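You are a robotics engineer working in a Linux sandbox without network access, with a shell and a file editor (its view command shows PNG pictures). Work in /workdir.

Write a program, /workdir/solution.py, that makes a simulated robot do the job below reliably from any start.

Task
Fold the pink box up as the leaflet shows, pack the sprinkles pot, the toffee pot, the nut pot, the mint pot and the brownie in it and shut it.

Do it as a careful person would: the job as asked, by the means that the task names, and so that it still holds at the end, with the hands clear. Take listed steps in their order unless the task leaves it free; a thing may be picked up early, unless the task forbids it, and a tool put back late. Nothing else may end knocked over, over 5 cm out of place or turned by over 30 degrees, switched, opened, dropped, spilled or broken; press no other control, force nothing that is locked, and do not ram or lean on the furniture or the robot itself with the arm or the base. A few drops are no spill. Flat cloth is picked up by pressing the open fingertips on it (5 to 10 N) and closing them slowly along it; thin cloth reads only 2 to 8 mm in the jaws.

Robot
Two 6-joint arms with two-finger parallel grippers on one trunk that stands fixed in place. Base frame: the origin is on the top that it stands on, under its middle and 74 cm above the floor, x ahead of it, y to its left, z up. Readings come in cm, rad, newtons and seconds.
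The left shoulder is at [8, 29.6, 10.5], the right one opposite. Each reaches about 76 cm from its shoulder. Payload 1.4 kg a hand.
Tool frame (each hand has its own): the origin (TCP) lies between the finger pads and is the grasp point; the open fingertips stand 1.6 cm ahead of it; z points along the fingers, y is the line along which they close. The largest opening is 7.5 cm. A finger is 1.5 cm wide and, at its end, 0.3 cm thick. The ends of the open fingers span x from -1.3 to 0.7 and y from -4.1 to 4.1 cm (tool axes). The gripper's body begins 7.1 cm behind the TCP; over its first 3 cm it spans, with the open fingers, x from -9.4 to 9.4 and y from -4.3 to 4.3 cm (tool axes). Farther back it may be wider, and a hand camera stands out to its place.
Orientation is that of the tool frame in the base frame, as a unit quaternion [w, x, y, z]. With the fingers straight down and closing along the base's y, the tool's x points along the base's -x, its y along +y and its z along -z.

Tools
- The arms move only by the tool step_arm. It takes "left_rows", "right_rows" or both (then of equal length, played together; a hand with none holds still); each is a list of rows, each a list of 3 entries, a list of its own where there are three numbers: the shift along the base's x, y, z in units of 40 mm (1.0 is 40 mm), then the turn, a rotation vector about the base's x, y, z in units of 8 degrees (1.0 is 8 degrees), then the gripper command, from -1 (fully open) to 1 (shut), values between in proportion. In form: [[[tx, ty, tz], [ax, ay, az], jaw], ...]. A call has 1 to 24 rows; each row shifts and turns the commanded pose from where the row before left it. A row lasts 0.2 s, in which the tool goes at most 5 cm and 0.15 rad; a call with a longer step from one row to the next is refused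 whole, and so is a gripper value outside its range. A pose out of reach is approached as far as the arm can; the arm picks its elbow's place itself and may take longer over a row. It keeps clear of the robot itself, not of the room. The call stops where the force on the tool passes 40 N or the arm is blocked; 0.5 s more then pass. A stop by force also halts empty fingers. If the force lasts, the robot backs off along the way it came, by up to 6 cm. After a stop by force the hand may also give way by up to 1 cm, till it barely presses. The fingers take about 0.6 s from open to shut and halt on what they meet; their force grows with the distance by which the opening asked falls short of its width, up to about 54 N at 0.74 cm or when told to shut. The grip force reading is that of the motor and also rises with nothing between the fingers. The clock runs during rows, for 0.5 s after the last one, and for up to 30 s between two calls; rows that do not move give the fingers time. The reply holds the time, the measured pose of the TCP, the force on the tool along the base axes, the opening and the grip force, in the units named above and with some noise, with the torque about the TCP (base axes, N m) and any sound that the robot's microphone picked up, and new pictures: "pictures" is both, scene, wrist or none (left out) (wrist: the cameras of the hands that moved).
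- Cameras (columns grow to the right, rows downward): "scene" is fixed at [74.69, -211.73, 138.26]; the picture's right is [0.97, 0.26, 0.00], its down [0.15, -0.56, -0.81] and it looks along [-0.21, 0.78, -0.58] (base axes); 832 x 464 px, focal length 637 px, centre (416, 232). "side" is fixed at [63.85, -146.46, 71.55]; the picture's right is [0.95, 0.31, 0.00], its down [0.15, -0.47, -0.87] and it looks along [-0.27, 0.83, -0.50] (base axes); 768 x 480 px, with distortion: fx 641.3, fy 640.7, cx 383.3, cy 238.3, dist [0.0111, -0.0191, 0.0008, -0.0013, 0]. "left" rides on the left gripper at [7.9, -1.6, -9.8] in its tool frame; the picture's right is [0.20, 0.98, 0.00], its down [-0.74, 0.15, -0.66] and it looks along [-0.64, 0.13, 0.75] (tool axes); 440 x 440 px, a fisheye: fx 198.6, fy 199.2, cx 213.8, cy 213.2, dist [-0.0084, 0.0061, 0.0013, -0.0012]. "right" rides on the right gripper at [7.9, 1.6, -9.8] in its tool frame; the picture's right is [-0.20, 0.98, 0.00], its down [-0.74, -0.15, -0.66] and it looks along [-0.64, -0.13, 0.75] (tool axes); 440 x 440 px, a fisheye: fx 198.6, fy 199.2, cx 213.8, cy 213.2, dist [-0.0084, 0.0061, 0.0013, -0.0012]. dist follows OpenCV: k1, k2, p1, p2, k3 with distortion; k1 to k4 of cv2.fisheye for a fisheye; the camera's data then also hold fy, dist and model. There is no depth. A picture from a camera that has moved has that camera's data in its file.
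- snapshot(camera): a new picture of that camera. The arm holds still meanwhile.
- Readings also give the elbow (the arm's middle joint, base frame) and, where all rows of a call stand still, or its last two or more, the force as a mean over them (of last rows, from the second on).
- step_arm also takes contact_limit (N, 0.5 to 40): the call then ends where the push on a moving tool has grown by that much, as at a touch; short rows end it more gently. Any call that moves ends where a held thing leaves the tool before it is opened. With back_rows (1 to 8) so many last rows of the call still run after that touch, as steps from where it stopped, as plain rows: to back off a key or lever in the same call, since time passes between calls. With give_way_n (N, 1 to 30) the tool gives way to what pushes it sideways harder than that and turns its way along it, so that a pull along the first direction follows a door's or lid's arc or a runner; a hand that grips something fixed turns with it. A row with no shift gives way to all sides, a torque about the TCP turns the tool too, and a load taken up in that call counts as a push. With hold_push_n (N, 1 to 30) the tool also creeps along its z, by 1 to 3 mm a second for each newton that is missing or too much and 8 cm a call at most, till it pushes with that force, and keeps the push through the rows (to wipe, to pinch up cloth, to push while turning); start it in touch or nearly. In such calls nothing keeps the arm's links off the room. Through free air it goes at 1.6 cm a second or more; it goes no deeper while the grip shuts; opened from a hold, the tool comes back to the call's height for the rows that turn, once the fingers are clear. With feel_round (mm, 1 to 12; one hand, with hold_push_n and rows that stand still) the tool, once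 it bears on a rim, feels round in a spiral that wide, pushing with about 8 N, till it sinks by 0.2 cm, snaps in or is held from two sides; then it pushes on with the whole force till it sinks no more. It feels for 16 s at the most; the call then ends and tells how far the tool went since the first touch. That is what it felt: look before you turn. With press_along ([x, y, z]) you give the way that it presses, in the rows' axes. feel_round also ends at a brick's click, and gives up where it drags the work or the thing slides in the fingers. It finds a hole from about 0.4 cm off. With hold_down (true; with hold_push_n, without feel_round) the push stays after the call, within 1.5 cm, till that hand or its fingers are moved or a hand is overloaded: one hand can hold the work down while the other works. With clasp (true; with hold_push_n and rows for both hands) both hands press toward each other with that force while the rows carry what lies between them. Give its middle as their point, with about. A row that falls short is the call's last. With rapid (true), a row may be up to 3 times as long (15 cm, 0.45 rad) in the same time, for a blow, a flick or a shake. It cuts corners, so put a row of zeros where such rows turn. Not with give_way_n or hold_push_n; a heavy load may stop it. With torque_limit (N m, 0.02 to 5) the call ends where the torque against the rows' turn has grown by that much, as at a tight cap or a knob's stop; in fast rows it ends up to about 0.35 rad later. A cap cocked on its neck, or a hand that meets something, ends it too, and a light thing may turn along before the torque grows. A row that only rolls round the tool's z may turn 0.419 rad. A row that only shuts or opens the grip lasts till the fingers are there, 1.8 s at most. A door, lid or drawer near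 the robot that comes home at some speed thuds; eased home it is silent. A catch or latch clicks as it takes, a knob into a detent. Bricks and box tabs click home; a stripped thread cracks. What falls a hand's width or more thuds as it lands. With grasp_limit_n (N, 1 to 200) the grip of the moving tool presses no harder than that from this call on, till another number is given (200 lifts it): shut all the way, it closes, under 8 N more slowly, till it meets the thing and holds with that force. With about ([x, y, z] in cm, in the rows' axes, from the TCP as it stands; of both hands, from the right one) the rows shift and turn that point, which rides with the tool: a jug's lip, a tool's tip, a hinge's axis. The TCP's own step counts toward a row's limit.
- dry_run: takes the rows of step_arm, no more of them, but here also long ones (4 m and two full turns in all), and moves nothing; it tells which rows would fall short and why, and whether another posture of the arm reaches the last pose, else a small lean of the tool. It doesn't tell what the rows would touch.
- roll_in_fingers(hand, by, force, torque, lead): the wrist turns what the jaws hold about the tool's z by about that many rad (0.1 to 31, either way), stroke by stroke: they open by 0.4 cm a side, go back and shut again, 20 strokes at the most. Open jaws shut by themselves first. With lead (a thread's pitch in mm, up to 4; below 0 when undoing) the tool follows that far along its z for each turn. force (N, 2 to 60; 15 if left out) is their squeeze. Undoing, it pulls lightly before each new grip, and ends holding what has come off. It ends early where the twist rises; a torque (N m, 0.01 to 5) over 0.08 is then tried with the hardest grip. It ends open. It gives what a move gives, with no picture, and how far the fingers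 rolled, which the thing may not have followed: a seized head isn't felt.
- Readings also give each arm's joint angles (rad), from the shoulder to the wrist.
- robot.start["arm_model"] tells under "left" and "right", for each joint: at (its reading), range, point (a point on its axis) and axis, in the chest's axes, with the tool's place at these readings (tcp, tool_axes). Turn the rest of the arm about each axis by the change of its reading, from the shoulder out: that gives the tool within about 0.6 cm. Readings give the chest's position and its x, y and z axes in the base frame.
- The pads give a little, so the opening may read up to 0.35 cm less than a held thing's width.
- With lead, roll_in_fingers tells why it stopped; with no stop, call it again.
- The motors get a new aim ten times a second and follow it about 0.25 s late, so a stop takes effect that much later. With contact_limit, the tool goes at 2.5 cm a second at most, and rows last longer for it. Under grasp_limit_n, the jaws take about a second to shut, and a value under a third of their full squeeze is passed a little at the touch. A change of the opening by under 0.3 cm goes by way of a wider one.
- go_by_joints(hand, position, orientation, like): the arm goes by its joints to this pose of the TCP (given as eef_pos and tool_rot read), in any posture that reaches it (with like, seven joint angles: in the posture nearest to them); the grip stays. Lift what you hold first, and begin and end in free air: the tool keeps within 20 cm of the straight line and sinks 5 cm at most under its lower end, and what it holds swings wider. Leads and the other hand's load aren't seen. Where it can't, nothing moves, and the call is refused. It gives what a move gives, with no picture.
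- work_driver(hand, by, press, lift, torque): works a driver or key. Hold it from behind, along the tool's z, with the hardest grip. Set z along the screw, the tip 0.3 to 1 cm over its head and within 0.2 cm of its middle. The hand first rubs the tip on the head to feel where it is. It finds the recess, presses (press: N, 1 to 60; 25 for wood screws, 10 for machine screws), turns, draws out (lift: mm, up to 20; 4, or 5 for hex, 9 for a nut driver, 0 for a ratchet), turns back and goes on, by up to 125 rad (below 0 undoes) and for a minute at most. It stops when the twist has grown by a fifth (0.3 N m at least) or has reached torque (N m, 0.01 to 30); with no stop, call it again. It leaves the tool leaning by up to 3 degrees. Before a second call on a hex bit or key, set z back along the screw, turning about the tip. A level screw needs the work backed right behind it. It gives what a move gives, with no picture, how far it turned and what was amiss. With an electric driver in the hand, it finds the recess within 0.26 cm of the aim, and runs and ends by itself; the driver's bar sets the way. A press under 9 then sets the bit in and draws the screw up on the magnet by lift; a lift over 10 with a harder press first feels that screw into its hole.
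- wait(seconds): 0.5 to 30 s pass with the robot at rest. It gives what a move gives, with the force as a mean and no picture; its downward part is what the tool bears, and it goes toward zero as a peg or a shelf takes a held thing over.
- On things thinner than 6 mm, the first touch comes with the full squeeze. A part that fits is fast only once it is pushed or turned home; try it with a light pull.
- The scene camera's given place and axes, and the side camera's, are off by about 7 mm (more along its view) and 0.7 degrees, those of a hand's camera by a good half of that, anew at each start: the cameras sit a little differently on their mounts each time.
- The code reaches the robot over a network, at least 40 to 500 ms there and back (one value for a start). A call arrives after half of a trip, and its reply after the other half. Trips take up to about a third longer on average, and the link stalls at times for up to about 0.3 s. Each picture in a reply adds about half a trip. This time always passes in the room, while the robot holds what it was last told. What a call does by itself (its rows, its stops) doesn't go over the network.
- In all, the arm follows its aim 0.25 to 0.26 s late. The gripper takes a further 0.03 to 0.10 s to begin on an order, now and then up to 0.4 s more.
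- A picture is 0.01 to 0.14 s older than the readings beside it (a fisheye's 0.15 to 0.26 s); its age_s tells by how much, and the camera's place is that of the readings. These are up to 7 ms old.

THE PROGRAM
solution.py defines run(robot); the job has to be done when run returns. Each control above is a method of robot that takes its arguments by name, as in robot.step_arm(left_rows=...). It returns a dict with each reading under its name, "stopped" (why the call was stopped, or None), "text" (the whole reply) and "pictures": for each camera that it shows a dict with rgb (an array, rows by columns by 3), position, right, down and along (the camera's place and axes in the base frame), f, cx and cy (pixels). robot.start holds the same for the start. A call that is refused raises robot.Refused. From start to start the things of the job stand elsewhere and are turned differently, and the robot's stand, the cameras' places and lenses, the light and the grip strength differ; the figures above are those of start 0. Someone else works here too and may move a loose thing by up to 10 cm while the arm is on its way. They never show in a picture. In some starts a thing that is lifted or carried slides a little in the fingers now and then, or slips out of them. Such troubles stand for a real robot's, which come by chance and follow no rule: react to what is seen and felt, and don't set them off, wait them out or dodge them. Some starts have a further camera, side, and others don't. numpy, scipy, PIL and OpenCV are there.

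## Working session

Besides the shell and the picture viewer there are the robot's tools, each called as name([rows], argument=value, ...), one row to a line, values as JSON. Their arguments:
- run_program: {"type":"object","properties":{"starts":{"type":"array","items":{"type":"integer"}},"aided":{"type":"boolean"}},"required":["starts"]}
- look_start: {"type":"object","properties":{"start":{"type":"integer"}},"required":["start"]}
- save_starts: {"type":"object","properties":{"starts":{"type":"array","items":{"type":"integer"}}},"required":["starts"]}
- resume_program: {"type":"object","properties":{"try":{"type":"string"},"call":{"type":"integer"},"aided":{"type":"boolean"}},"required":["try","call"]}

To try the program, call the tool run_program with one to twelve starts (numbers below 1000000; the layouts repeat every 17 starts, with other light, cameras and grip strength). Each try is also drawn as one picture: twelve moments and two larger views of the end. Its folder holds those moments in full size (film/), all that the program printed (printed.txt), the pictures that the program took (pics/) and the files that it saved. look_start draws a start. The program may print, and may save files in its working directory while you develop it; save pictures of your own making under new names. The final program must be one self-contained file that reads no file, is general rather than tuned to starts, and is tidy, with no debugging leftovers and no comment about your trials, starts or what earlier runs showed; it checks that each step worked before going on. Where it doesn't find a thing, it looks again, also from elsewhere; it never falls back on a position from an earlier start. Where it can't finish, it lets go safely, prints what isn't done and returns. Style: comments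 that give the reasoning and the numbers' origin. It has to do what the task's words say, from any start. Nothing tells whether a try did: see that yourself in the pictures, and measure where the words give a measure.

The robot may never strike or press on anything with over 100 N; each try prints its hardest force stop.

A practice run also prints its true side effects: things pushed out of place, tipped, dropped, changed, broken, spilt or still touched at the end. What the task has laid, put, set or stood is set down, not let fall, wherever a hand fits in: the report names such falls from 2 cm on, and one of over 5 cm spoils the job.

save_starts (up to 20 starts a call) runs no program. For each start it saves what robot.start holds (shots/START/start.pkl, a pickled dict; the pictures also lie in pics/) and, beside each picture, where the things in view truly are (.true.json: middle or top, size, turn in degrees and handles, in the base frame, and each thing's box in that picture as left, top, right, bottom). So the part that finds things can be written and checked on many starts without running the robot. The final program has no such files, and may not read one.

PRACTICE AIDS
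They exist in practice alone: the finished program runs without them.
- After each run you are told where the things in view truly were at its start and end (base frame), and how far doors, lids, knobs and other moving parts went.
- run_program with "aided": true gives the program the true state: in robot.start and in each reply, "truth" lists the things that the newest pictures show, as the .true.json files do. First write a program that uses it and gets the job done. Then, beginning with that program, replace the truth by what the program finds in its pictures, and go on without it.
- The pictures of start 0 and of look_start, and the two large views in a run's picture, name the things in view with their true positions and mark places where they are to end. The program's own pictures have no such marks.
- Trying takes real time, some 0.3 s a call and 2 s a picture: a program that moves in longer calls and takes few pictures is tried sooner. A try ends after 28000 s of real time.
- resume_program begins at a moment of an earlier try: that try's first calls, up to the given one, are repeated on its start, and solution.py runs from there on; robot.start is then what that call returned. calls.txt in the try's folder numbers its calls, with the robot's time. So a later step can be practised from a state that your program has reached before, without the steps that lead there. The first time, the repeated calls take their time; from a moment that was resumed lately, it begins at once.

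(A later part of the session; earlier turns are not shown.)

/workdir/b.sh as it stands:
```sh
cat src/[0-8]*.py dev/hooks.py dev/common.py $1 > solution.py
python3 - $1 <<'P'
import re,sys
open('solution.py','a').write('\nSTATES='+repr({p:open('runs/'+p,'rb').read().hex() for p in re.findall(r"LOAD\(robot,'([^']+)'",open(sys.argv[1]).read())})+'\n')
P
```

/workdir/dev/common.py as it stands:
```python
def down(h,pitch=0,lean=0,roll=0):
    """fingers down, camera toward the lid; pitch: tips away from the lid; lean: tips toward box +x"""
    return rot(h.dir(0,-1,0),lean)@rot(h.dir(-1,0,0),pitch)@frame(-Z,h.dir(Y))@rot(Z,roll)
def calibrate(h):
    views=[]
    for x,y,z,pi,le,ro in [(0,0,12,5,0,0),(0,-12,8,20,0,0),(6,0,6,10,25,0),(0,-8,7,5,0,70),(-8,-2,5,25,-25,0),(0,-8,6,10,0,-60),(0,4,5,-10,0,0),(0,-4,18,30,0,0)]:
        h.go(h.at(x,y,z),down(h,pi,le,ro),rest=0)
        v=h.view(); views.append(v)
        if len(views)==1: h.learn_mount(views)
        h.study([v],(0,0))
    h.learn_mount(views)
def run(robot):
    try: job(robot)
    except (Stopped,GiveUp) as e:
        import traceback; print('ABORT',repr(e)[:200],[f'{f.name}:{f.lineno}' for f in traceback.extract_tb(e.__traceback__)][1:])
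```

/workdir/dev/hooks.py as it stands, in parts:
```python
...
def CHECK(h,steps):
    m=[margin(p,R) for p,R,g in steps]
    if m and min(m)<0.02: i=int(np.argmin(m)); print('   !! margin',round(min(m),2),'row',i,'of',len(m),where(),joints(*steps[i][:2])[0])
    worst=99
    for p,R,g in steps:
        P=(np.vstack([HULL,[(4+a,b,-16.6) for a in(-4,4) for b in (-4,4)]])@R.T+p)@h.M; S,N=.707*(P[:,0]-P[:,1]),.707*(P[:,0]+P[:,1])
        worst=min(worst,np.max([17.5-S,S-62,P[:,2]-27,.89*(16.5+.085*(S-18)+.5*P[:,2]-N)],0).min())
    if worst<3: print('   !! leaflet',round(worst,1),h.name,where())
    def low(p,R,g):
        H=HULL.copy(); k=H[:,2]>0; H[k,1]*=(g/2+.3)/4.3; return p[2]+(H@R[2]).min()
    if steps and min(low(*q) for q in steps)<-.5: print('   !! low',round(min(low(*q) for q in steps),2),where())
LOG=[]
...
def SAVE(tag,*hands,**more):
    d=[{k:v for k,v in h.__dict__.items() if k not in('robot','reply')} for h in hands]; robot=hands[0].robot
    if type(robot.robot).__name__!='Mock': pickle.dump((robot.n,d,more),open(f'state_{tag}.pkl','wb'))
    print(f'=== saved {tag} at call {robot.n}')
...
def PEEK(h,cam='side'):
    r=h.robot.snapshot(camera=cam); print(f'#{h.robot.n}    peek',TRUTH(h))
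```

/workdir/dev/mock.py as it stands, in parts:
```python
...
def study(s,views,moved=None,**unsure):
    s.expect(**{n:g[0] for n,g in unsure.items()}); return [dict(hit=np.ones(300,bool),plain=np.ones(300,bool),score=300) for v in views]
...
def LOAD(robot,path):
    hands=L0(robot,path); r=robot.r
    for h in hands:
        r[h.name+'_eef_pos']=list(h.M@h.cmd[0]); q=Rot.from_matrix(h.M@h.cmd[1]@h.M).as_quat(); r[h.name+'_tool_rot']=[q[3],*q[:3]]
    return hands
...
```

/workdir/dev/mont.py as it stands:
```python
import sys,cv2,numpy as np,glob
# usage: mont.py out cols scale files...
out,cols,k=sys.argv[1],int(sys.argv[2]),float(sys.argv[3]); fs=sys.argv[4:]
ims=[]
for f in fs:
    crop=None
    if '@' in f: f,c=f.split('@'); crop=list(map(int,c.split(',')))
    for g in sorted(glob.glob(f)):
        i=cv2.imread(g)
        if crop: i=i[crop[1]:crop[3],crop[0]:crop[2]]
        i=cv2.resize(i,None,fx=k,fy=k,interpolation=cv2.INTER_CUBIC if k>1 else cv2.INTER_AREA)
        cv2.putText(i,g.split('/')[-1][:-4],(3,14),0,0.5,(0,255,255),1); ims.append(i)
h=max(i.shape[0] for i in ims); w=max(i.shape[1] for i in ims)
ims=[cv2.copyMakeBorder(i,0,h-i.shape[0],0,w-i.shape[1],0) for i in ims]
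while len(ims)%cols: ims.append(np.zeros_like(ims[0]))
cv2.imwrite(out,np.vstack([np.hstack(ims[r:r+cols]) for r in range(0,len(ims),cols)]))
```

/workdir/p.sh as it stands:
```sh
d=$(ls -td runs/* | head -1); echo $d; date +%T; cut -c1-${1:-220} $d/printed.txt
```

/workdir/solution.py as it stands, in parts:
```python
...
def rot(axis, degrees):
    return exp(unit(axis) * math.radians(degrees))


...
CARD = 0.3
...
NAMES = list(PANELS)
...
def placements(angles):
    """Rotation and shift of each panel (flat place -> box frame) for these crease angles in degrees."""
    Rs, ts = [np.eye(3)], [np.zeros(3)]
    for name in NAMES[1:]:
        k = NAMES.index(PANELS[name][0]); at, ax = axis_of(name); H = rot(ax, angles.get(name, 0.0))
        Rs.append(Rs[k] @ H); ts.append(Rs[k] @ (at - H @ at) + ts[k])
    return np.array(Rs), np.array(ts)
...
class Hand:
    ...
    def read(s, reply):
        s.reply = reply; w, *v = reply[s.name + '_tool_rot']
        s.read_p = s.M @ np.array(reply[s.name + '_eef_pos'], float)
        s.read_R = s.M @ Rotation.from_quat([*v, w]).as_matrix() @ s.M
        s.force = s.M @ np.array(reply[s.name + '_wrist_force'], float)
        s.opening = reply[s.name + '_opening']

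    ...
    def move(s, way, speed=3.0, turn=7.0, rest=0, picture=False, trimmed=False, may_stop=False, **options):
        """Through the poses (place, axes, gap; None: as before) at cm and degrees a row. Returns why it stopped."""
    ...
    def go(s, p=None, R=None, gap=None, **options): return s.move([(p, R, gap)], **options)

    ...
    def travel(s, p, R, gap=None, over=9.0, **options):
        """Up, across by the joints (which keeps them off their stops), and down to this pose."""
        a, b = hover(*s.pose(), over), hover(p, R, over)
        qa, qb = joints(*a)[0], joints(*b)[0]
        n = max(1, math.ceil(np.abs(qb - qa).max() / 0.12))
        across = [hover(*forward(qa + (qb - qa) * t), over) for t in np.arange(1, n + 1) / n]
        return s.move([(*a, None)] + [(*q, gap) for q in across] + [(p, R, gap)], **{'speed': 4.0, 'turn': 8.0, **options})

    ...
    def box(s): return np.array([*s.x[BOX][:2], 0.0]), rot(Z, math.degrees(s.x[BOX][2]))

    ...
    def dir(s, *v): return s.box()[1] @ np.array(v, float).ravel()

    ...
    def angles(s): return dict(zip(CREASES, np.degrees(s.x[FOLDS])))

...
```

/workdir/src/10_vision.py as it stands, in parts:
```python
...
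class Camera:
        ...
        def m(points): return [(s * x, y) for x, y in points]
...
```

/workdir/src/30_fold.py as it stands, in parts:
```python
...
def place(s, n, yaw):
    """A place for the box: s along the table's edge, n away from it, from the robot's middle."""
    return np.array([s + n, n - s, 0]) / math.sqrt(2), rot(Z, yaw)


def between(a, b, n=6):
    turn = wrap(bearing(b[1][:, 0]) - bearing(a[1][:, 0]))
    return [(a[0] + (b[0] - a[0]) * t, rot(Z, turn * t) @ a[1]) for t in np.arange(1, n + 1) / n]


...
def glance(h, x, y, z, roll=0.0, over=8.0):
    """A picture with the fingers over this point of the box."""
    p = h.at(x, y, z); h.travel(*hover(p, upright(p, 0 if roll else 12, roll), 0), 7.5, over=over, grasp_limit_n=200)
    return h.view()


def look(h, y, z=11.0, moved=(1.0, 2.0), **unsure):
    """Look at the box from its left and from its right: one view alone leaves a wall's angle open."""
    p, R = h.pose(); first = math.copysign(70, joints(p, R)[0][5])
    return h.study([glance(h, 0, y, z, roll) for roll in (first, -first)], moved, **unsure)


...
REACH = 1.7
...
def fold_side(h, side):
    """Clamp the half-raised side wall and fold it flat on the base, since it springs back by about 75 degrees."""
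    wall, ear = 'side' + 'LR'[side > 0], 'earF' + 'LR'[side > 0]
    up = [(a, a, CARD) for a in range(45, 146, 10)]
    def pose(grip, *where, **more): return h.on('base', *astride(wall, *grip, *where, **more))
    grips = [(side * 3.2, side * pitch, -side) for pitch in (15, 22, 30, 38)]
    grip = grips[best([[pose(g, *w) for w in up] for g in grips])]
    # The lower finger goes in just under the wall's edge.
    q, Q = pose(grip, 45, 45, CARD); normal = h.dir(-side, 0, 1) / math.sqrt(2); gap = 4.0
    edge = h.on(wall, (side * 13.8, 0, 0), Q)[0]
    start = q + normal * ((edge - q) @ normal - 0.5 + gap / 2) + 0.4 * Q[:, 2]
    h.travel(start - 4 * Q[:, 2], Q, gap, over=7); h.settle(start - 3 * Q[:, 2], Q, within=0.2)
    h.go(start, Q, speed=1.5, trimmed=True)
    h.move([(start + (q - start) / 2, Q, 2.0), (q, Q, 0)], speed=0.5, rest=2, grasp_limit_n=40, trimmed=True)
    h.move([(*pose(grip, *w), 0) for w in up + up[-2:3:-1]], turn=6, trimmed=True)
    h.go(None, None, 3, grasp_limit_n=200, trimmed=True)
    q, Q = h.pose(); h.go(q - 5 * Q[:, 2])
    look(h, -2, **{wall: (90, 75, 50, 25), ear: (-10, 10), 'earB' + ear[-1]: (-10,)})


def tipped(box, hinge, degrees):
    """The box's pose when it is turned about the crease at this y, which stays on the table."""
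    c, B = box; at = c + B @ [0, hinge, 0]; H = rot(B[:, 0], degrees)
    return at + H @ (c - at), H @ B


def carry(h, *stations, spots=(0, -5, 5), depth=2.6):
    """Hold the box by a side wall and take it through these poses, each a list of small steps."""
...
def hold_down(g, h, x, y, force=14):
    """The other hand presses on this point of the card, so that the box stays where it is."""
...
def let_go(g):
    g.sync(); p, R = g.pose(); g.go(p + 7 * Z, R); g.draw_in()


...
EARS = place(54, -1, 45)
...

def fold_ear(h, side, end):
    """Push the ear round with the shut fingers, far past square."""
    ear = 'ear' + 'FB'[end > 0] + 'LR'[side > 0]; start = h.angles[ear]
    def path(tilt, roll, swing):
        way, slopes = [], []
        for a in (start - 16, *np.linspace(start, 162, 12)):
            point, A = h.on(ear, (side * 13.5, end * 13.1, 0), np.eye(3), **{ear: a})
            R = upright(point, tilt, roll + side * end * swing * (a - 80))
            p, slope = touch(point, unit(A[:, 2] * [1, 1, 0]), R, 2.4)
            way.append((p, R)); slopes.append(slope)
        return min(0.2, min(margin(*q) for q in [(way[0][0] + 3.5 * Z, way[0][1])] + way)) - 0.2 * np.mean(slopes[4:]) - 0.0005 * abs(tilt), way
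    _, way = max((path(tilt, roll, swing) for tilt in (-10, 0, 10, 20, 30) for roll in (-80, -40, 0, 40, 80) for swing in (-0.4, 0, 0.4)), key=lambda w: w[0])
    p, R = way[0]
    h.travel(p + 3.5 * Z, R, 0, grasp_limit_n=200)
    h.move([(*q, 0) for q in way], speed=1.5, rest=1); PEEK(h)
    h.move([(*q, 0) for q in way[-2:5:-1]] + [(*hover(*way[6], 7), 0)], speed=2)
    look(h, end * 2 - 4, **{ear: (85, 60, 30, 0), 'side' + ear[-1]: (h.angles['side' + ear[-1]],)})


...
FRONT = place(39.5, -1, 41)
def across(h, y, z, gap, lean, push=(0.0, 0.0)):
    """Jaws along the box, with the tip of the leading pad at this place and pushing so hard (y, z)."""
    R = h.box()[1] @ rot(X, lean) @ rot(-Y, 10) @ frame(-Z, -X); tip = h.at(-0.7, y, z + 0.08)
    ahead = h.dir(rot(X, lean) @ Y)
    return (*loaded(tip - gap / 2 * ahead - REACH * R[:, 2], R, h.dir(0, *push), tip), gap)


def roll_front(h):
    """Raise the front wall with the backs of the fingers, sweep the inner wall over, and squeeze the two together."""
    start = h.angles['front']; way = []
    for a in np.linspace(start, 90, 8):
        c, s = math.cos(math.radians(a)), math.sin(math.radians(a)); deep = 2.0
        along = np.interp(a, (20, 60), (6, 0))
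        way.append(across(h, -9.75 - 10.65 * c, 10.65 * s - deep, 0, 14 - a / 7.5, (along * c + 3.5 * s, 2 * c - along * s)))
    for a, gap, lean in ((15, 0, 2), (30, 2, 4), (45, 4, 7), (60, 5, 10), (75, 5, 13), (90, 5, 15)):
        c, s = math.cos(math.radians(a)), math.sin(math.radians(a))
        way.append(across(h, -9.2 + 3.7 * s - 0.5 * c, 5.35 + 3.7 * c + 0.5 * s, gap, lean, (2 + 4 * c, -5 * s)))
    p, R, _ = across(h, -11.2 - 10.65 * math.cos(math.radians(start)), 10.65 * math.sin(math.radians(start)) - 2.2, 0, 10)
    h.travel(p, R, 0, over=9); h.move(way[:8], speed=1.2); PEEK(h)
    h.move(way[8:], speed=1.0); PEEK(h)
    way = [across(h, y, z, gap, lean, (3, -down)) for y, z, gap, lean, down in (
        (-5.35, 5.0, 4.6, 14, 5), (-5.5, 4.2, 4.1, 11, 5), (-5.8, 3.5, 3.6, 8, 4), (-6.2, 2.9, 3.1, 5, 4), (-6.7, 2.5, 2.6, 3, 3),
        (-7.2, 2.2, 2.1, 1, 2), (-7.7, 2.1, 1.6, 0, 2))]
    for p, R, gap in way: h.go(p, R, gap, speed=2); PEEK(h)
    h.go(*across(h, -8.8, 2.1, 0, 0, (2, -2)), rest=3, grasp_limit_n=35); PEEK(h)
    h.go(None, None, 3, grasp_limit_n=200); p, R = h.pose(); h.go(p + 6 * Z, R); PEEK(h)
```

resume_program(try="040_start3", call=131, aided=true)

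```text
start 3: the program ran to its end; ended at 275 s after 52 calls; force stops 0; side effects: kit box is still touched; kit box right side is still touched; picture: runs/041_start3/film.png
truly, at the start (base frame, cm): pink box middle [28.0, -39.6, 0.2], turned 65.0 degrees; sprinkles pot middle [63.9, -45.2, 1.4], turned -133.0 degrees; pink box inside top [27.8, -39.6, 0.3], turned 65.0 degrees; toffee pot middle [25.9, -4.9, 1.4], turned -165.0 degrees; nut pot middle [50.9, -29.2, 1.4], turned 129.0 degrees; mint pot middle [53.1, -51.7, 1.4], turned 152.0 degrees; brownie middle [54.9, -60.0, 1.2], turned -46.0 degrees; pink box left side middle [23.2, -49.8, 0.2], turned to 0.0 degrees (shut 90.0, open 0.0); pink box left back ear middle [12.6, -44.8, 0.2], turned to 0.0 degrees (shut 90.0, open 0.0); black shaft seal middle [28.3, 15.6, 0.7], turned -43.0 degrees; pink box left front ear middle [33.8, -54.8, 0.2], turned to -0.0 degrees (shut 90.0, open 0.0); pink box back wall middle [17.4, -34.6, 0.2], turned to -0.0 degrees (shut 90.0, open 0.0); pink box left lid wing middle [2.6, -39.0, 0.2], turned to 0.0 degrees (shut 90.0, open 0.0); pink box front wall middle [38.6, -44.6, 0.2], turned to -0.0 degrees (shut 90.0, open 0.0); pink box lid middle [7.2, -29.9, 0.2], turned to 0.0 degrees (shut 90.0, open 0.0); pink box wall top middle [41.2, -45.9, 0.2], turned to -0.0 degrees (shut 90.0, open 0.0)
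truly, at the end (base frame, cm): pink box middle [26.3, -38.9, 0.2], turned 67.0 degrees; sprinkles pot middle [63.9, -45.2, 1.4], turned -133.0 degrees; pink box inside top [26.1, -38.9, 0.3], turned 67.0 degrees; toffee pot middle [25.9, -4.9, 1.4], turned -165.0 degrees; nut pot middle [50.9, -29.2, 1.4], turned 129.0 degrees; mint pot middle [53.1, -51.7, 1.4], turned 152.0 degrees; brownie middle [54.9, -60.0, 1.2], turned -46.0 degrees; pink box right side middle [29.4, -31.4, 2.7], turned to 101.6 degrees (shut 90.0, open 0.0); pink box right front ear middle [40.3, -35.8, 2.7], turned to -2.7 degrees (shut 90.0, open 0.0); pink box front wall middle [37.1, -43.4, 0.2], turned to 0.3 degrees (shut 90.0, open 0.0); pink box right back ear middle [18.6, -26.9, 2.7], turned to -1.0 degrees (shut 90.0, open 0.0); pink box wall top middle [39.8, -44.6, 0.2], turned to 0.1 degrees (shut 90.0, open 0.0); pink box back wall middle [15.4, -34.4, 0.2], turned to 0.0 degrees (shut 90.0, open 0.0); pink box left side middle [22.8, -47.3, 2.7], turned to 80.0 degrees (shut 90.0, open 0.0); pink box inner wall middle [42.4, -45.7, 0.2], turned to 0.6 degrees (shut 90.0, open 0.0); black shaft seal middle [28.3, 15.6, 0.7], turned -43.0 degrees
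truly, parts that move: pink box left side turns from 90 (shut) to 0 (open) degrees: 0 at the start, 0 to 141.7 on the way, 80 at the end; pink box left back ear turns from 90 (shut) to 0 (open) degrees: 0 at the start, -8.9 to 0 on the way, -0.8 at the end; pink box left front ear turns from 90 (shut) to 0 (open) degrees: -0 at the start, -8.8 to 14.9 on the way, -1.3 at the end; pink box back wall turns from 90 (shut) to 0 (open) degrees: -0 at the start, -0.2 to 2.2 on the way, 0 at the end; pink box left lid wing turns from 90 (shut) to 0 (open) degrees: 0 at the start, 0 to 0 on the way, 0 at the end; pink box front wall turns from 90 (shut) to 0 (open) degrees: -0 at the start, -0.1 to 0.5 on the way, 0.3 at the end; pink box lid turns from 90 (shut) to 0 (open) degrees: 0 at the start, 0 to 0 on the way, 0 at the end; pink box wall top turns from 90 (shut) to 0 (open) degrees: -0 at the start, -0 to 0.2 on the way, 0.1 at the end
2  0.3 -0.6] F[ 0.  3. -0.] o=7.47/7.50 g=0.0  
#165r flatten:675     t=261 box[ 6.79 -2.02  2.73] err[-0.22  0.05  0.03] r[-0.2  0.4 -0.5] F[ 1.  0. -2.] o=7.47/7.50 g=0.1  
   !! low -0.73 flatten:676
#166r flatten:676     t=262 box[ 6.8  -2.03  1.99] err[-0.37  0.57  0.72] r[ 1.   1.  -0.9] F[ 2. -2. 16.] o=7.46/7.50 g=0.1  
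   !! low -0.75 flatten:678
#167r flatten:678     t=263 box[ 6.08 -2.07  2.58] err[0.33 0.57 0.91] r[ 1.3 -1.1 -2.3] F[ 1. -0. 20.] o=6.82/6.80 g=0.0  
#168    peek BOX[27.6,-36.9,0.2] 71 tilt0 sideL=81 sideR=85
   !! low -1.06 flatten:678
#169r flatten:678     t=265 box[ 5.24 -2.08  2.98] err[0.94 0.62 1.18] r[ 2.  -3.1 -3.1] F[ 2. -1. 19.] o=6.08/6.10 g=0.1  
#170    peek BOX[27.6,-36.9,0.2] 71 tilt0 sideL=81 sideR=101
   !! low -1.59 flatten:678
#171r flatten:678     t=266 box[ 4.41 -2.09  3.16] err[1.5  0.77 1.61] r[ 3.4 -4.9 -3.9] F[ 3. -1. 18.] o=5.34/5.40 g=0.0  
#172    peek BOX[27.6,-36.9,0.2] 71 tilt0 sideL=81 sideR=115
   !! low -1.76 flatten:678
#173r flatten:678     t=268 box[ 4.1  -2.08  3.06] err[1.73 0.83 1.78] r[ 3.6 -6.1 -3.4] F[ 1. -0. 19.] o=4.64/4.70 g=0.0  
#174    peek BOX[27.6,-36.9,0.2] 71 tilt0 sideL=81 sideR=123
   !! low -1.81 flatten:678
#175r flatten:678     t=269 box[ 3.86 -2.06  2.89] err[1.85 0.86 1.82] r[ 3.3 -6.3 -3.3] F[ 2.  1. 18.] o=3.99/4.00 g=0.1  
#176    peek BOX[27.6,-36.9,0.2] 71 tilt0 sideL=81 sideR=133
   !! low -1.88 flatten:678
#177r flatten:678     t=270 box[ 3.87 -2.07  2.77] err[2.26 0.88 1.94] r[ 3.6 -7.9 -3.4] F[ 4. -1. 13.] o=3.27/3.20 g=4.5  
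#178    peek BOX[27.5,-36.9,0.2] 71 tilt0 earBR=-8 earFR=-9 sideL=80 sideR=139
   !! low -1.74 flatten:678
#179r flatten:678     t=272 box[ 3.89 -2.    2.63] err[2.44 0.92 1.88] r[ 2.9 -9.2 -2.6] F[ 3. -1. 13.] o=2.92/2.40 g=0.4  
#180    peek BOX[27.2,-37.3,0.2] 70 tilt0 earBR=-11 earFR=-13 sideL=80 sideR=142
   !! low -1.32 flatten:678
#181r flatten:678     t=273 box[ 4.14 -1.91  2.45] err[2.26 0.89 1.48] r[ 2.3 -8.4 -2. ] F[ 2. -1. 14.] o=1.96/1.90 g=4.1  
#182    peek BOX[26.6,-38.1,0.2] 67 tilt0 earBR=-8 earFR=-10 sideL=80 sideR=139
   !! low -1.11 flatten:678
#183r flatten:678     t=275 box[ 5.07 -1.85  2.32] err[0. 0. 0.] r[0. 0. 0.] F[0. 0. 4.] o=1.78/1.50 g=0.0 stopped in row 2 (right hand): the held thing left the tool; the commanded pose is now the measured one 
ABORT Stopped('stopped in row 2 (right hand): the held thing left the tool; the commanded pose is now the measured one') ['job:906', 'flatten:678', 'go:449', 'move:446']
```

```bash
cd /workdir && sh p.sh 150 | grep -v '!!' | head -36; python3 dev/mont.py /tmp/m.png 5 2.0 'runs/041_start3/pics/*_side.png@260,170,430,320'; python3 -c "
import cv2;print(cv2.imread('/tmp/m.png').shape)"
```

```text
runs/041_start3
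21:28:51
#132r flatten:675     t=220 box[-6.95 -1.79  7.8 ] err[-0.09  0.23  0.3 ] r[ 0.1 -0.1  0.6] F[0. 0. 0.] o=7.5/7.50 g=0.0  
#133r flatten:675     t=222 box[-6.93 -1.69  3.2 ] err[-0.07  0.33  0.4 ] r[ 0.4 -0.3  0.4] F[-0.  0.  1.] o=7.5/7.50 g=0.0  
#134r flatten:675     t=223 box[-6.91 -2.23  2.7 ] err[-0.12  0.12  0.3 ] r[ 0.1 -0.3  0.3] F[-1. -0.  0.] o=7.5/7.50 g=0.1  
#135r flatten:675     t=224 box[-6.84 -2.01  2.59] err[-0.1   0.14  0.09] r[ 0.  -0.3  0.2] F[-1. -3. -0.] o=7.5/7.50 g=0.1  
#136r flatten:675     t=225 box[-6.85 -2.13  2.7 ] err[-0.1   0.03 -0.01] r[-0.3 -0.2  0.2] F[-1. -1. -2.] o=7.5/7.50 g=0.1  
#137r flatten:676     t=226 box[-6.84 -2.2   2.01] err[0.07 0.5  0.73] r[ 0.9 -0.9  0.6] F[-2. -0. 14.] o=7.48/7.50 g=0.0  
#138r flatten:678     t=227 box[-6.09 -2.27  2.5 ] err[-0.61  0.44  0.83] r[1.2 0.3 2.5] F[-2. -2. 20.] o=6.74/6.80 g=0.1  
#139    peek BOX[26.1,-40.8,0.2] 69 tilt0 earFR=-2 sideL=84 sideR=79
#140r flatten:678     t=228 box[-5.31 -2.23  2.94] err[-1.28  0.52  1.13] r[1.7 3.3 2.7] F[-2. -0. 19.] o=5.99/6.10 g=0.1  
#141    peek BOX[26.1,-40.8,0.2] 69 tilt0 earFR=-2 sideL=100 sideR=79
#142r flatten:678     t=229 box[-4.53 -2.27  3.1 ] err[-1.86  0.63  1.54] r[2.8 4.9 3.4] F[-2. -1. 16.] o=5.29/5.40 g=0.0  
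#143    peek BOX[26.1,-40.9,0.2] 69 tilt0 earFR=-2 sideL=113 sideR=79
#144r flatten:678     t=231 box[-4.24 -2.28  3.06] err[-2.11  0.67  1.76] r[3.  6.2 3.3] F[-1. -2. 18.] o=4.78/4.70 g=0.2  
#145    peek BOX[26.1,-40.8,0.2] 69 tilt0 earFR=-2 sideL=117 sideR=79
#146r flatten:678     t=232 box[-4.02 -2.29  2.81] err[-2.25  0.68  1.71] r[2.9 6.3 2.8] F[-3. -1. 17.] o=3.96/4.00 g=0.0  
#147    peek BOX[26.1,-40.9,0.2] 69 tilt0 earFR=-2 sideL=131 sideR=79
#148r flatten:678     t=233 box[-3.91 -2.29  2.66] err[-2.54  0.7   1.8 ] r[2.8 7.9 3. ] F[-4. -3. 16.] o=3.32/3.20 g=3.6  
#149    peek BOX[26.1,-40.8,0.2] 69 tilt0 earBL=-7 earFL=-7 earFR=-2 sideL=138 sideR=79
#150r flatten:678     t=235 box[-3.98 -2.27  2.56] err[-2.77  0.69  1.79] r[2.4 9.1 2.2] F[-5.  0. 10.] o=2.92/2.40 g=0.2  
#151    peek BOX[26.2,-39.9,0.2] 71 tilt0 earBL=-6 earFL=-7 sideL=137 sideR=78
#152r flatten:678     t=236 box[-4.36 -2.18  2.49] err[-2.73  0.66  1.5 ] r[2.  9.6 1.1] F[-3. -2. 13.] o=1.99/1.90 g=5.0  
#153    peek BOX[26.2,-39.8,0.2] 71 tilt0 earBL=-7 earFL=-8 sideL=139 sideR=78
#154r flatten:678     t=237 box[-5.3  -2.1   2.57] err[-2.9   0.65  1.41] r[1.8 9.6 1.4] F[-3. -2. 16.] o=1.59/1.50 g=7.1  
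#155    peek BOX[26.2,-39.7,0.2] 71 tilt0 earFL=-2 sideL=127 sideR=78
#156r flatten:679     t=241 box[-7.07 -2.41  7.73] err[-0.32 -0.25 -0.18] r[-0.8  0.8 -0.6] F[-0.  1. -1.] o=7.47/7.50 g=0.0  
#157r job:907         t=245 box[-0.24 -2.09 11.05] err[-0.24 -0.08  0.04] r[-0.3  0.3 -1. ] F[ 0. -2.  1.] o=7.47/7.50 g=0.2  
#159r job:907         t=250 box[-0.26 -1.97 11.12] err[-0.25  0.05  0.12] r[0.1 0.4 0.7] F[ 0.  0. -1.] o=7.47/7.50 g=0.0  
#160    fit r 122/153+188/214 124/146+212/260 box[ 28.3 -36.5] 70.7 sideL=84~0.5 | T: BOX[27.5,-36.9,0.2] 71 tilt0 sideL=81 sideR=78
#161r flatten:675     t=256 box[ 6.68 -1.72  7.78] err[-0.18  0.3   0.28] r[ 0.4  0.2 -1.1] F[-1. -0.  1.] o=7.47/7.50 g=0.0  
#162r flatten:675     t=258 box[ 6.67 -1.64  3.16] err[-0.19  0.38  0.36] r[ 0.5  0.2 -0.8] F[-0. -0.  1.] o=7.47/7.50 g=0.0  
#163r flatten:675     t=259 box[ 6.9  -2.21  2.73] err[-0.14  0.19  0.29] r[-0.1  0.2 -0.7] F[-0.  1.  1.] o=7.47/7.50 g=0.1  
#164r flatten:675     t=260 box[ 6.84 -2.17  2.61] err[-0.15  0.04  0.1 ] r[-0.2  0.3 -0.6] F[ 0.  3. -0.] o=7.47/7.50 g=0.0  
#165r flatten:675     t=261 box[ 6.79 -2.02  2.73] err[-0.22  0.05  0.03] r[-0.2  0.4 -0.5] F[ 1.  0. -2.] o=7.47/7.50 g=0.1  
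#166r flatten:676     t=262 box[ 6.8  -2.03  1.99] err[-0.37  0.57  0.72] r[ 1.   1.  -0.9] F[ 2. -2. 16.] o=7.46/7.50 g=0.1  
(1200, 1700, 3)
```

View /tmp/m.png

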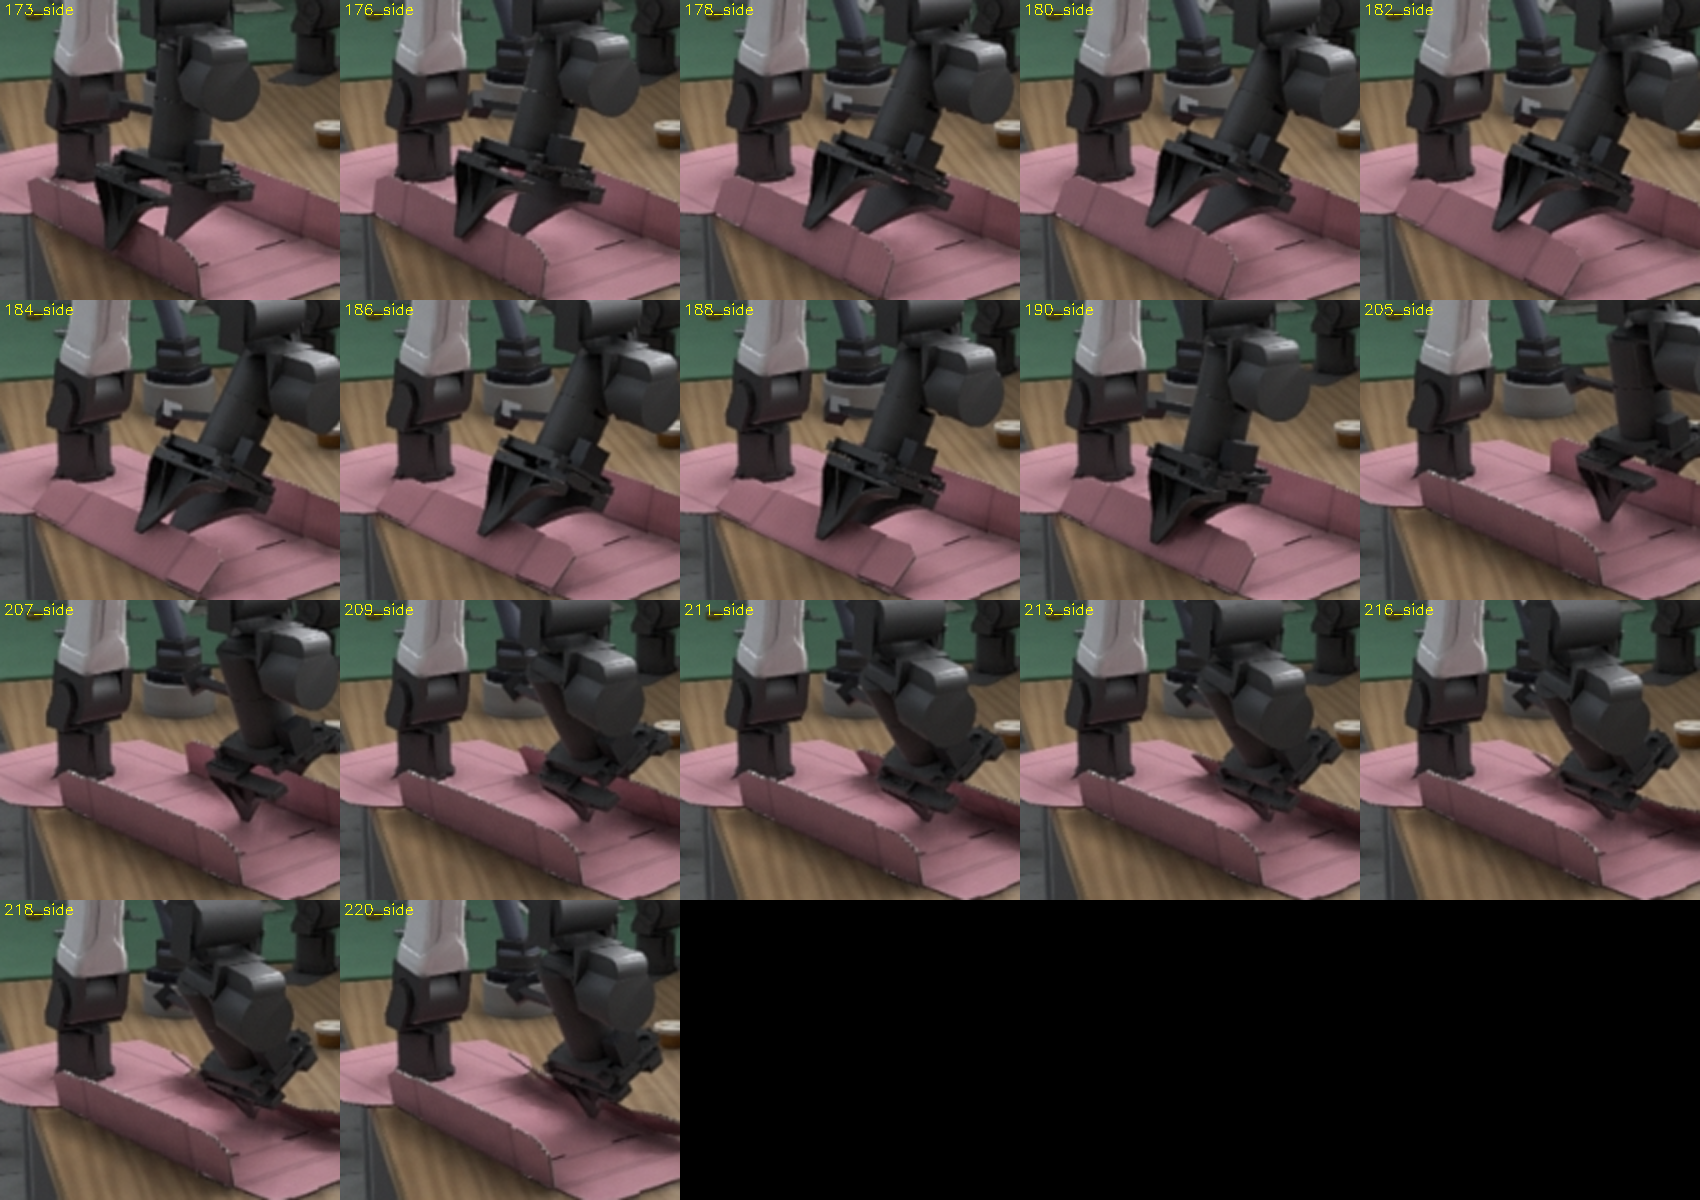

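```bash
cd /workdir
python3 - <<'E'
s=open('src/30_fold.py').read()
s=s.replace("up = [(a, a, CARD) for a in range(45, 146, 10)]","up = [(a, a, CARD) for a in np.linspace(45, 153, 11)]")
s=s.replace("for w in up + up[-2:3:-1]], turn=6","for w in up + up[-2:3:-1]], turn=6")
s=s.replace("look(h, -2, **{wall: (90, 75, 50, 25), ear: (-10, 10), 'earB' + ear[-1]: (-10,)})","look(h, -2, **{wall: (80, 50, 25), ear: (-2, 15), 'earB' + ear[-1]: (-2,)})")
s=s.replace("def fold_ear(h, side, end):","def fold_ear(h, side, end, peak):").replace("np.linspace(start, 162, 12)","np.linspace(start, peak, 12)").replace("swing * (a - 80))","swing * (a - peak / 2))")
s=s.replace("{ear: (85, 60, 30, 0),","{ear: (0.55 * peak, 30, 0),")
a=s.index('def roll_front(h):')
s=s[:a]+'''def roll_front(h):
    """Raise the front wall with the back of one finger, sweep the inner wall over with it, and squeeze the two together."""
    front, top, inner = (h.angles[n] for n in ('front', 'top', 'inner'))
    def pose(front, top, inner, lean, deep, push, astride=0.0):
        Rs, ts = placements(dict(front=front, top=top, inner=inner)); k = NAMES.index('inner'); slope = front + top + inner
        # The finger's back flares by 11 degrees: it touches the free edge, or the fingertip touches the face near that.
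        tip = Rs[k] @ [0, -19.8, 0] + ts[k] + deep * rot(-X, max(slope, 101 - lean)) @ Y
        tip -= 0.3 * np.clip((190 - slope) / 20, 0, 1) * rot(X, lean) @ Y
        gap = astride * (tip[1] + 9.3) / math.cos(math.radians(lean))
        return across(h, tip[1], tip[2], gap, lean, push)
    rise = []
    for t in np.linspace(0, 1, 8):
        a = front + (90 - front) * t; slope = math.radians(a + top + inner); c, s = math.cos(slope), math.sin(slope)
        along = np.interp(math.degrees(slope), (20, 60), (6, 0))
        rise.append(pose(a, top + 8 * t, inner + 7 * t, np.interp(math.degrees(slope), (15, 100), (12, -16)), 2.0 - 0.4 * t, (along * c + 2.5 * s, 2 * c - along * s)))
    over = [pose(90, a + 2, a - 2, *rest) for a, *rest in (
        (14, -18, 1.5, (3, -2), 0), (20, -12, 1.4, (3, -2.5), 0.4), (27, -2, 1.4, (2.5, -3), 0.9), (34, 8, 1.4, (2, -4), 1.2), (41, 16, 1.4, (1.5, -4.5), 1.1),
        (48, 16, 1.4, (1, -5), 1), (56, 12, 1.4, (1, -5), 1), (64, 8, 1.4, (1, -4), 1), (72, 4, 1.4, (1, -3), 1), (80, 2, 1.5, (1, -2), 1))
        if a > (top + inner) / 2 + 10]
    p, R, _ = pose(front, top, inner, np.interp(front + top + inner, (15, 100), (12, -16)), 2.2, (0, 0))
    h.travel(p + h.dir(0, -1.3, 0), R, 0, over=12); h.move(rise, speed=1.2); PEEK(h)
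    for w in over: h.go(*w, speed=2, turn=8); TIPS(h); PEEK(h)
    h.go(*across(h, -8.8, 2.0, 0, 0, (1, -2)), rest=3, grasp_limit_n=35); PEEK(h)
    h.go(None, None, 3, grasp_limit_n=200); p, R = h.pose(); h.go(p + 6 * Z, R); PEEK(h)
'''
open('src/30_fold.py','w').write(s)
s=open('dev/hooks.py').read()
s+='''def TIPS(h):
    p,R=h.pose(); c,B=h.box(); T=[B.T@(p+REACH*R[:,2]+k*h.opening/2*R[:,1]-c) for k in(-1,1)]
    print('      tips',*[t.round(2) for t in T])
'''
s=s.replace("<-.5: print","<-2: print")
open('dev/hooks.py','w').write(s)
E
cat dev/e8.py; grep -n "def job" -A14 runs/038_start3/solution.py | cut -c1-200;  grep -n "def job" -A14 runs/034_start3/solution.py | cut -c1-200; grep -n "def job" -A14 runs/033_start3/solution.py | cut -c1-200
```

```text
def job(robot):
    h,g=LOAD(robot,'033_start3/state_a.pkl')
    look(h,-2,sideL=(76,),sideR=(76,))
    hold_down(g,h,2,28); PEEK(h)
    SAVE('a',h,g)
    for side,end in ((-1,1),(1,1),(-1,-1),(1,-1)): fold_ear(h,side,end)
    let_go(g)
    SAVE('b',h,g)
880:def job(robot):
881-    h,g=LOAD(robot,'034_start3/state_b.pkl'); h.robot.n=170; g.read(robot.start); g.sync()
882-    to=place(52,-2,37)
883-    carry(h,between(h.box(),to,3),[tipped(to,-9.15,a) for a in (10,20)],[tipped(to,-9.15,a) for a in (30,42)],[tipped(to,-9.15,a) for a in (30,15,0)],spots=(-5.5,),depth=3.5)
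884-    look(h,-4,moved=(1.5,3),sideL=(68,),sideR=(68,),front=(8,0))
885-    SAVE('a',h,g)
886-
887-STATES={'034_start3/state_b.pkl': '8004955b480000000000004bab5d94287d94288c046e616d65948c057269676874948c014d948c166e756d70792e5f636f72652e6d756c74696172726179948c0c5f7265636f6e7374727563749493948
825:def job(robot):
826-    h,g=LOAD(robot,'033_start3/state_a.pkl')
827-    look(h,-2,sideL=(76,),sideR=(76,))
828-    hold_down(g,h,2,28); PEEK(h)
829-    SAVE('a',h,g)
830-    for side,end in ((-1,1),(1,1),(-1,-1),(1,-1)): fold_ear(h,side,end)
831-    let_go(g)
832-    SAVE('b',h,g)
833-
834-STATES={'033_start3/state_a.pkl': '80049595470000000000004b775d94287d94288c046e616d65948c057269676874948c014d948c166e756d70792e5f636f72652e6d756c74696172726179948c0c5f7265636f6e7374727563749493948
```

```bash
cd /workdir && cat > dev/e1.py <<'E'
def job(robot):
    h,g=LOAD(robot,'032_start3/state_a.pkl')
    for side in (-1,1): fold_side(h,side)
    SAVE('a',h,g)
    carry(h,between(h.box(),EARS)); look(h,-2,moved=(1.5,3),sideL=(78,),sideR=(78,))
    hold_down(g,h,2,28); h.study([glance(h,0,0,11,60)])
    SAVE('b',h,g)
    for side,end,peak in ((-1,1,150),(1,1,150),(-1,-1,120),(1,-1,120)): fold_ear(h,side,end,peak)
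    let_go(g)
    SAVE('c',h,g)
    to=place(52,-2,37)
    carry(h,between(h.box(),to,3),[tipped(to,-9.15,a) for a in (10,20)],[tipped(to,-9.15,a) for a in (30,44)],[tipped(to,-9.15,a) for a in (30,15,0)],between(to,FRONT),spots=(-5.5,),depth=3.5)
    look(h,-4,moved=(1.5,4),sideL=(72,),sideR=(72,),front=(15,0),earFL=(65,),earFR=(65,))
    hold_down(g,h,-1.5,3.5,18)
    h.study([glance(h,-2,-13,11,60)],front=(15,))
    SAVE('d',h,g)
    roll_front(h)
    SAVE('e',h,g)
E
sh b.sh dev/e1.py && python3 dev/mock.py 3
```

```text
   !! margin 0.02 row 6 of 8 carry:722 [-0.79  0.76  1.2   1.52  1.37  0.18]
   !! margin -0.12 row 1 of 2 carry:725 [-0.63 -0.69  2.46  0.94  1.51  0.26]
   !! margin -0.12 row 0 of 9 job:921 [-0.63 -0.69  2.39  1.    1.51  0.26]
mock done
```

```bash
cd /workdir && python3 - <<'E'
s=open('dev/e1.py').read()
s=s.replace(",between(to,FRONT),spots=(-5.5,),depth=3.5)\n    look(h,-4,moved=(1.5,4),sideL=(72,),sideR=(72,),front=(15,0),earFL=(65,),earFR=(65,))",
""",spots=(-5.5,),depth=3.5)
    look(h,-4,moved=(1.5,4),sideL=(72,),sideR=(72,),front=(15,0),earFL=(65,),earFR=(65,))
    carry(h,between(h.box(),FRONT)); h.study([glance(h,0,-2,11,60)],(1.5,3))""")
open('dev/e1.py','w').write(s)
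E
sh b.sh dev/e1.py && python3 dev/mock.py 3
```

```text
   !! margin 0.02 row 6 of 8 carry:722 [-0.79  0.76  1.2   1.52  1.37  0.18]
mock done
```

resume_program(try="032_start3", call=77, aided=true)

```text
start 3: the program ran to its end; ended at 442 s after 147 calls; force stops 0; side effects: kit box is still touched; kit box inner is still touched; picture: runs/042_start3/film.png
truly, at the start (base frame, cm): pink box middle [28.0, -39.6, 0.2], turned 65.0 degrees; sprinkles pot middle [63.9, -45.2, 1.4], turned -133.0 degrees; pink box inside top [27.8, -39.6, 0.3], turned 65.0 degrees; toffee pot middle [25.9, -4.9, 1.4], turned -165.0 degrees; nut pot middle [50.9, -29.2, 1.4], turned 129.0 degrees; mint pot middle [53.1, -51.7, 1.4], turned 152.0 degrees; brownie middle [54.9, -60.0, 1.2], turned -46.0 degrees; pink box left side middle [23.2, -49.8, 0.2], turned to 0.0 degrees (shut 90.0, open 0.0); pink box left back ear middle [12.6, -44.8, 0.2], turned to 0.0 degrees (shut 90.0, open 0.0); black shaft seal middle [28.3, 15.6, 0.7], turned -43.0 degrees; pink box left front ear middle [33.8, -54.8, 0.2], turned to -0.0 degrees (shut 90.0, open 0.0); pink box back wall middle [17.4, -34.6, 0.2], turned to -0.0 degrees (shut 90.0, open 0.0); pink box left lid wing middle [2.6, -39.0, 0.2], turned to 0.0 degrees (shut 90.0, open 0.0); pink box front wall middle [38.6, -44.6, 0.2], turned to -0.0 degrees (shut 90.0, open 0.0); pink box lid middle [7.2, -29.9, 0.2], turned to 0.0 degrees (shut 90.0, open 0.0); pink box wall top middle [41.2, -45.9, 0.2], turned to -0.0 degrees (shut 90.0, open 0.0)
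truly, at the end (base frame, cm): pink box middle [27.3, -32.6, 0.2], turned 42.0 degrees; sprinkles pot middle [63.9, -45.2, 1.4], turned -133.0 degrees; pink box inside top [27.2, -32.5, 0.3], turned 42.0 degrees; toffee pot middle [24.9, -2.9, 1.4], turned 170.0 degrees; nut pot middle [50.9, -29.2, 1.4], turned 129.0 degrees; mint pot middle [54.2, -53.8, 1.4], turned 150.0 degrees; brownie middle [54.9, -60.0, 1.2], turned -46.0 degrees; pink box inner wall middle [30.8, -36.4, 7.2], turned to -0.1 degrees (shut 90.0, open 0.0); pink box wall top middle [32.1, -37.9, 5.2], turned to 25.6 degrees (shut 90.0, open 0.0); pink box back wall middle [19.5, -23.9, 0.2], turned to 0.3 degrees (shut 90.0, open 0.0); pink box front wall middle [32.9, -38.8, 2.6], turned to 109.8 degrees (shut 90.0, open 0.0); pink box left back ear middle [13.1, -32.4, 3.4], turned to 74.1 degrees (shut 90.0, open 0.0); pink box left side middle [19.1, -40.0, 0.8], turned to 14.6 degrees (shut 90.0, open 0.0); pink box left front ear middle [26.2, -46.9, 3.4], turned to 69.2 degrees (shut 90.0, open 0.0); pink box right back ear middle [28.6, -18.5, 3.4], turned to 73.6 degrees (shut 90.0, open 0.0); pink box right side middle [35.6, -25.1, 0.8], turned to 14.6 degrees (shut 90.0, open 0.0)
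truly, parts that move: pink box left side turns from 90 (shut) to 0 (open) degrees: 0 at the start, 0 to 137.8 on the way, 14.6 at the end; pink box left back ear turns from 90 (shut) to 0 (open) degrees: 0 at the start, -6.5 to 144.7 on the way, 74.1 at the end; pink box left front ear turns from 90 (shut) to 0 (open) degrees: -0 at the start, -7.1 to 160.9 on the way, 69.2 at the end; pink box back wall turns from 90 (shut) to 0 (open) degrees: -0 at the start, -14.7 to 7.9 on the way, 0.3 at the end; pink box left lid wing turns from 90 (shut) to 0 (open) degrees: 0 at the start, 0 to 1.3 on the way, 1.3 at the end; pink box front wall turns from 90 (shut) to 0 (open) degrees: -0 at the start, -0 to 143.5 on the way, 109.8 at the end; pink box lid turns from 90 (shut) to 0 (open) degrees: 0 at the start, -0.3 to 0 on the way, -0.3 at the end; pink box wall top turns from 90 (shut) to 0 (open) degrees: -0 at the start, -0 to 52.6 on the way, 25.6 at the end
 [-0.79 -7.35  7.16]
#207    peek BOX[27.3,-32.5,0.1] 42 tilt0 earBL=74 earBR=74 earFL=117 earFR=117 front=101 inner=10 sideL=63 top=16
#208r roll_front:814  t=432 box[ -0.89 -10.13   7.13] err[ 0.08 -2.11 -0.11] r[-5.9 -0.2  0.9] F[-0. -4.  2.] o=4.25/4.29 g=0.1  
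      tips [ -0.56 -11.91   5.11] [-0.63 -7.73  5.87]
#209    peek BOX[27.3,-32.5,0.1] 42 tilt0 earBL=74 earBR=74 earFL=131 earFR=131 front=106 inner=2 sideL=60 top=9
#210r roll_front:814  t=433 box[-0.94 -9.39  6.69] err[-0.   -1.49  0.35] r[-3.9 -0.5  0.8] F[ 1. -8. 16.] o=4.26/4.23 g=0.1  
      tips [ -0.59 -11.12   4.62] [-0.67 -6.95  5.49]
#211    peek BOX[27.3,-32.6,0.1] 42 tilt0 earBL=74 earBR=74 earFL=156 earFR=156 front=115 inner=2 sideL=57 top=12
#212r roll_front:814  t=434 box[-1.04 -8.48  6.3 ] err[-0.07 -0.8   0.73] r[-2.2 -0.7  0.4] F[ 1. -5. 20.] o=4.07/4.07 g=0.0  
      tips [ -0.7 -10.2   4.3] [-0.75 -6.19  5.  ]
#213    peek BOX[27.3,-32.6,0.1] 42 tilt0 earBL=74 earBR=74 earFL=161 earFR=161 front=122 inner=2 sideL=49 top=14
#214r roll_front:814  t=435 box[-1.07 -7.82  5.91] err[-0.05 -0.24  1.03] r[-1.  -0.8  0.4] F[ 0. -4. 27.] o=3.58/3.62 g=0.1  
      tips [-0.74 -9.37  4.02] [-0.77 -5.82  4.48]
#215    peek BOX[27.3,-32.6,0.1] 42 tilt0 earBL=74 earBR=74 earFL=160 earFR=160 front=126 inner=2 sideL=42 top=18
#216r roll_front:814  t=437 box[-1.2  -7.08  5.31] err[-0.15  0.56  1.03] r[ 1.  -0.7 -0.2] F[-0. -1. 26.] o=2.99/2.96 g=1.0  
      tips [-0.89 -8.4   3.5 ] [-0.88 -5.43  3.8 ]
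#217    peek BOX[27.3,-32.6,0.1] 42 tilt0 earBL=74 earBR=74 earFL=151 earFR=151 front=131 inner=2 sideL=33 top=48
#218r roll_front:814  t=438 box[-1.32 -6.58  5.14] err[-0.26  1.37  1.25] r[ 2.9 -0.5 -0.5] F[ 1. -0. 34.] o=2.15/2.10 g=1.5  
      tips [-1.03 -7.49  3.36] [-1.   -5.35  3.58]
#219    peek BOX[27.3,-32.6,0.1] 42 tilt0 earBL=74 earBR=74 earFL=149 earFR=149 front=133 sideL=28 top=53
#220r roll_front:815  t=440 box[-1.46 -5.59  4.75] err[-0.38  2.8   1.1 ] r[ 6.4 -0.4 -1.5] F[ 3.  5. 31.] o=0.0/0.00 g=7.3  
#221    peek BOX[27.3,-32.6,0.1] 42 tilt0 earBL=74 earFL=108 earFR=110 front=142 sideL=2 sideR=2 top=34
#222r roll_front:816  t=441 box[-1.37 -6.89  4.58] err[-0.31  1.51  0.93] r[ 3.3 -0.2 -1.1] F[ 0.  1. 27.] o=3.04/3.00 g=1.8  
#223r roll_front:816  t=442 box[-1.38 -7.33 10.48] err[-0.01 -0.42 -0.1 ] r[-1.4 -0.1  0.1] F[-0.  0. -1.] o=3.03/3.00 g=0.1  
#224    peek BOX[27.3,-32.6,0.2] 42 tilt0 earBL=74 earBR=74 earFL=70 front=111 sideL=15 sideR=15 top=26
=== saved e at call 224
```

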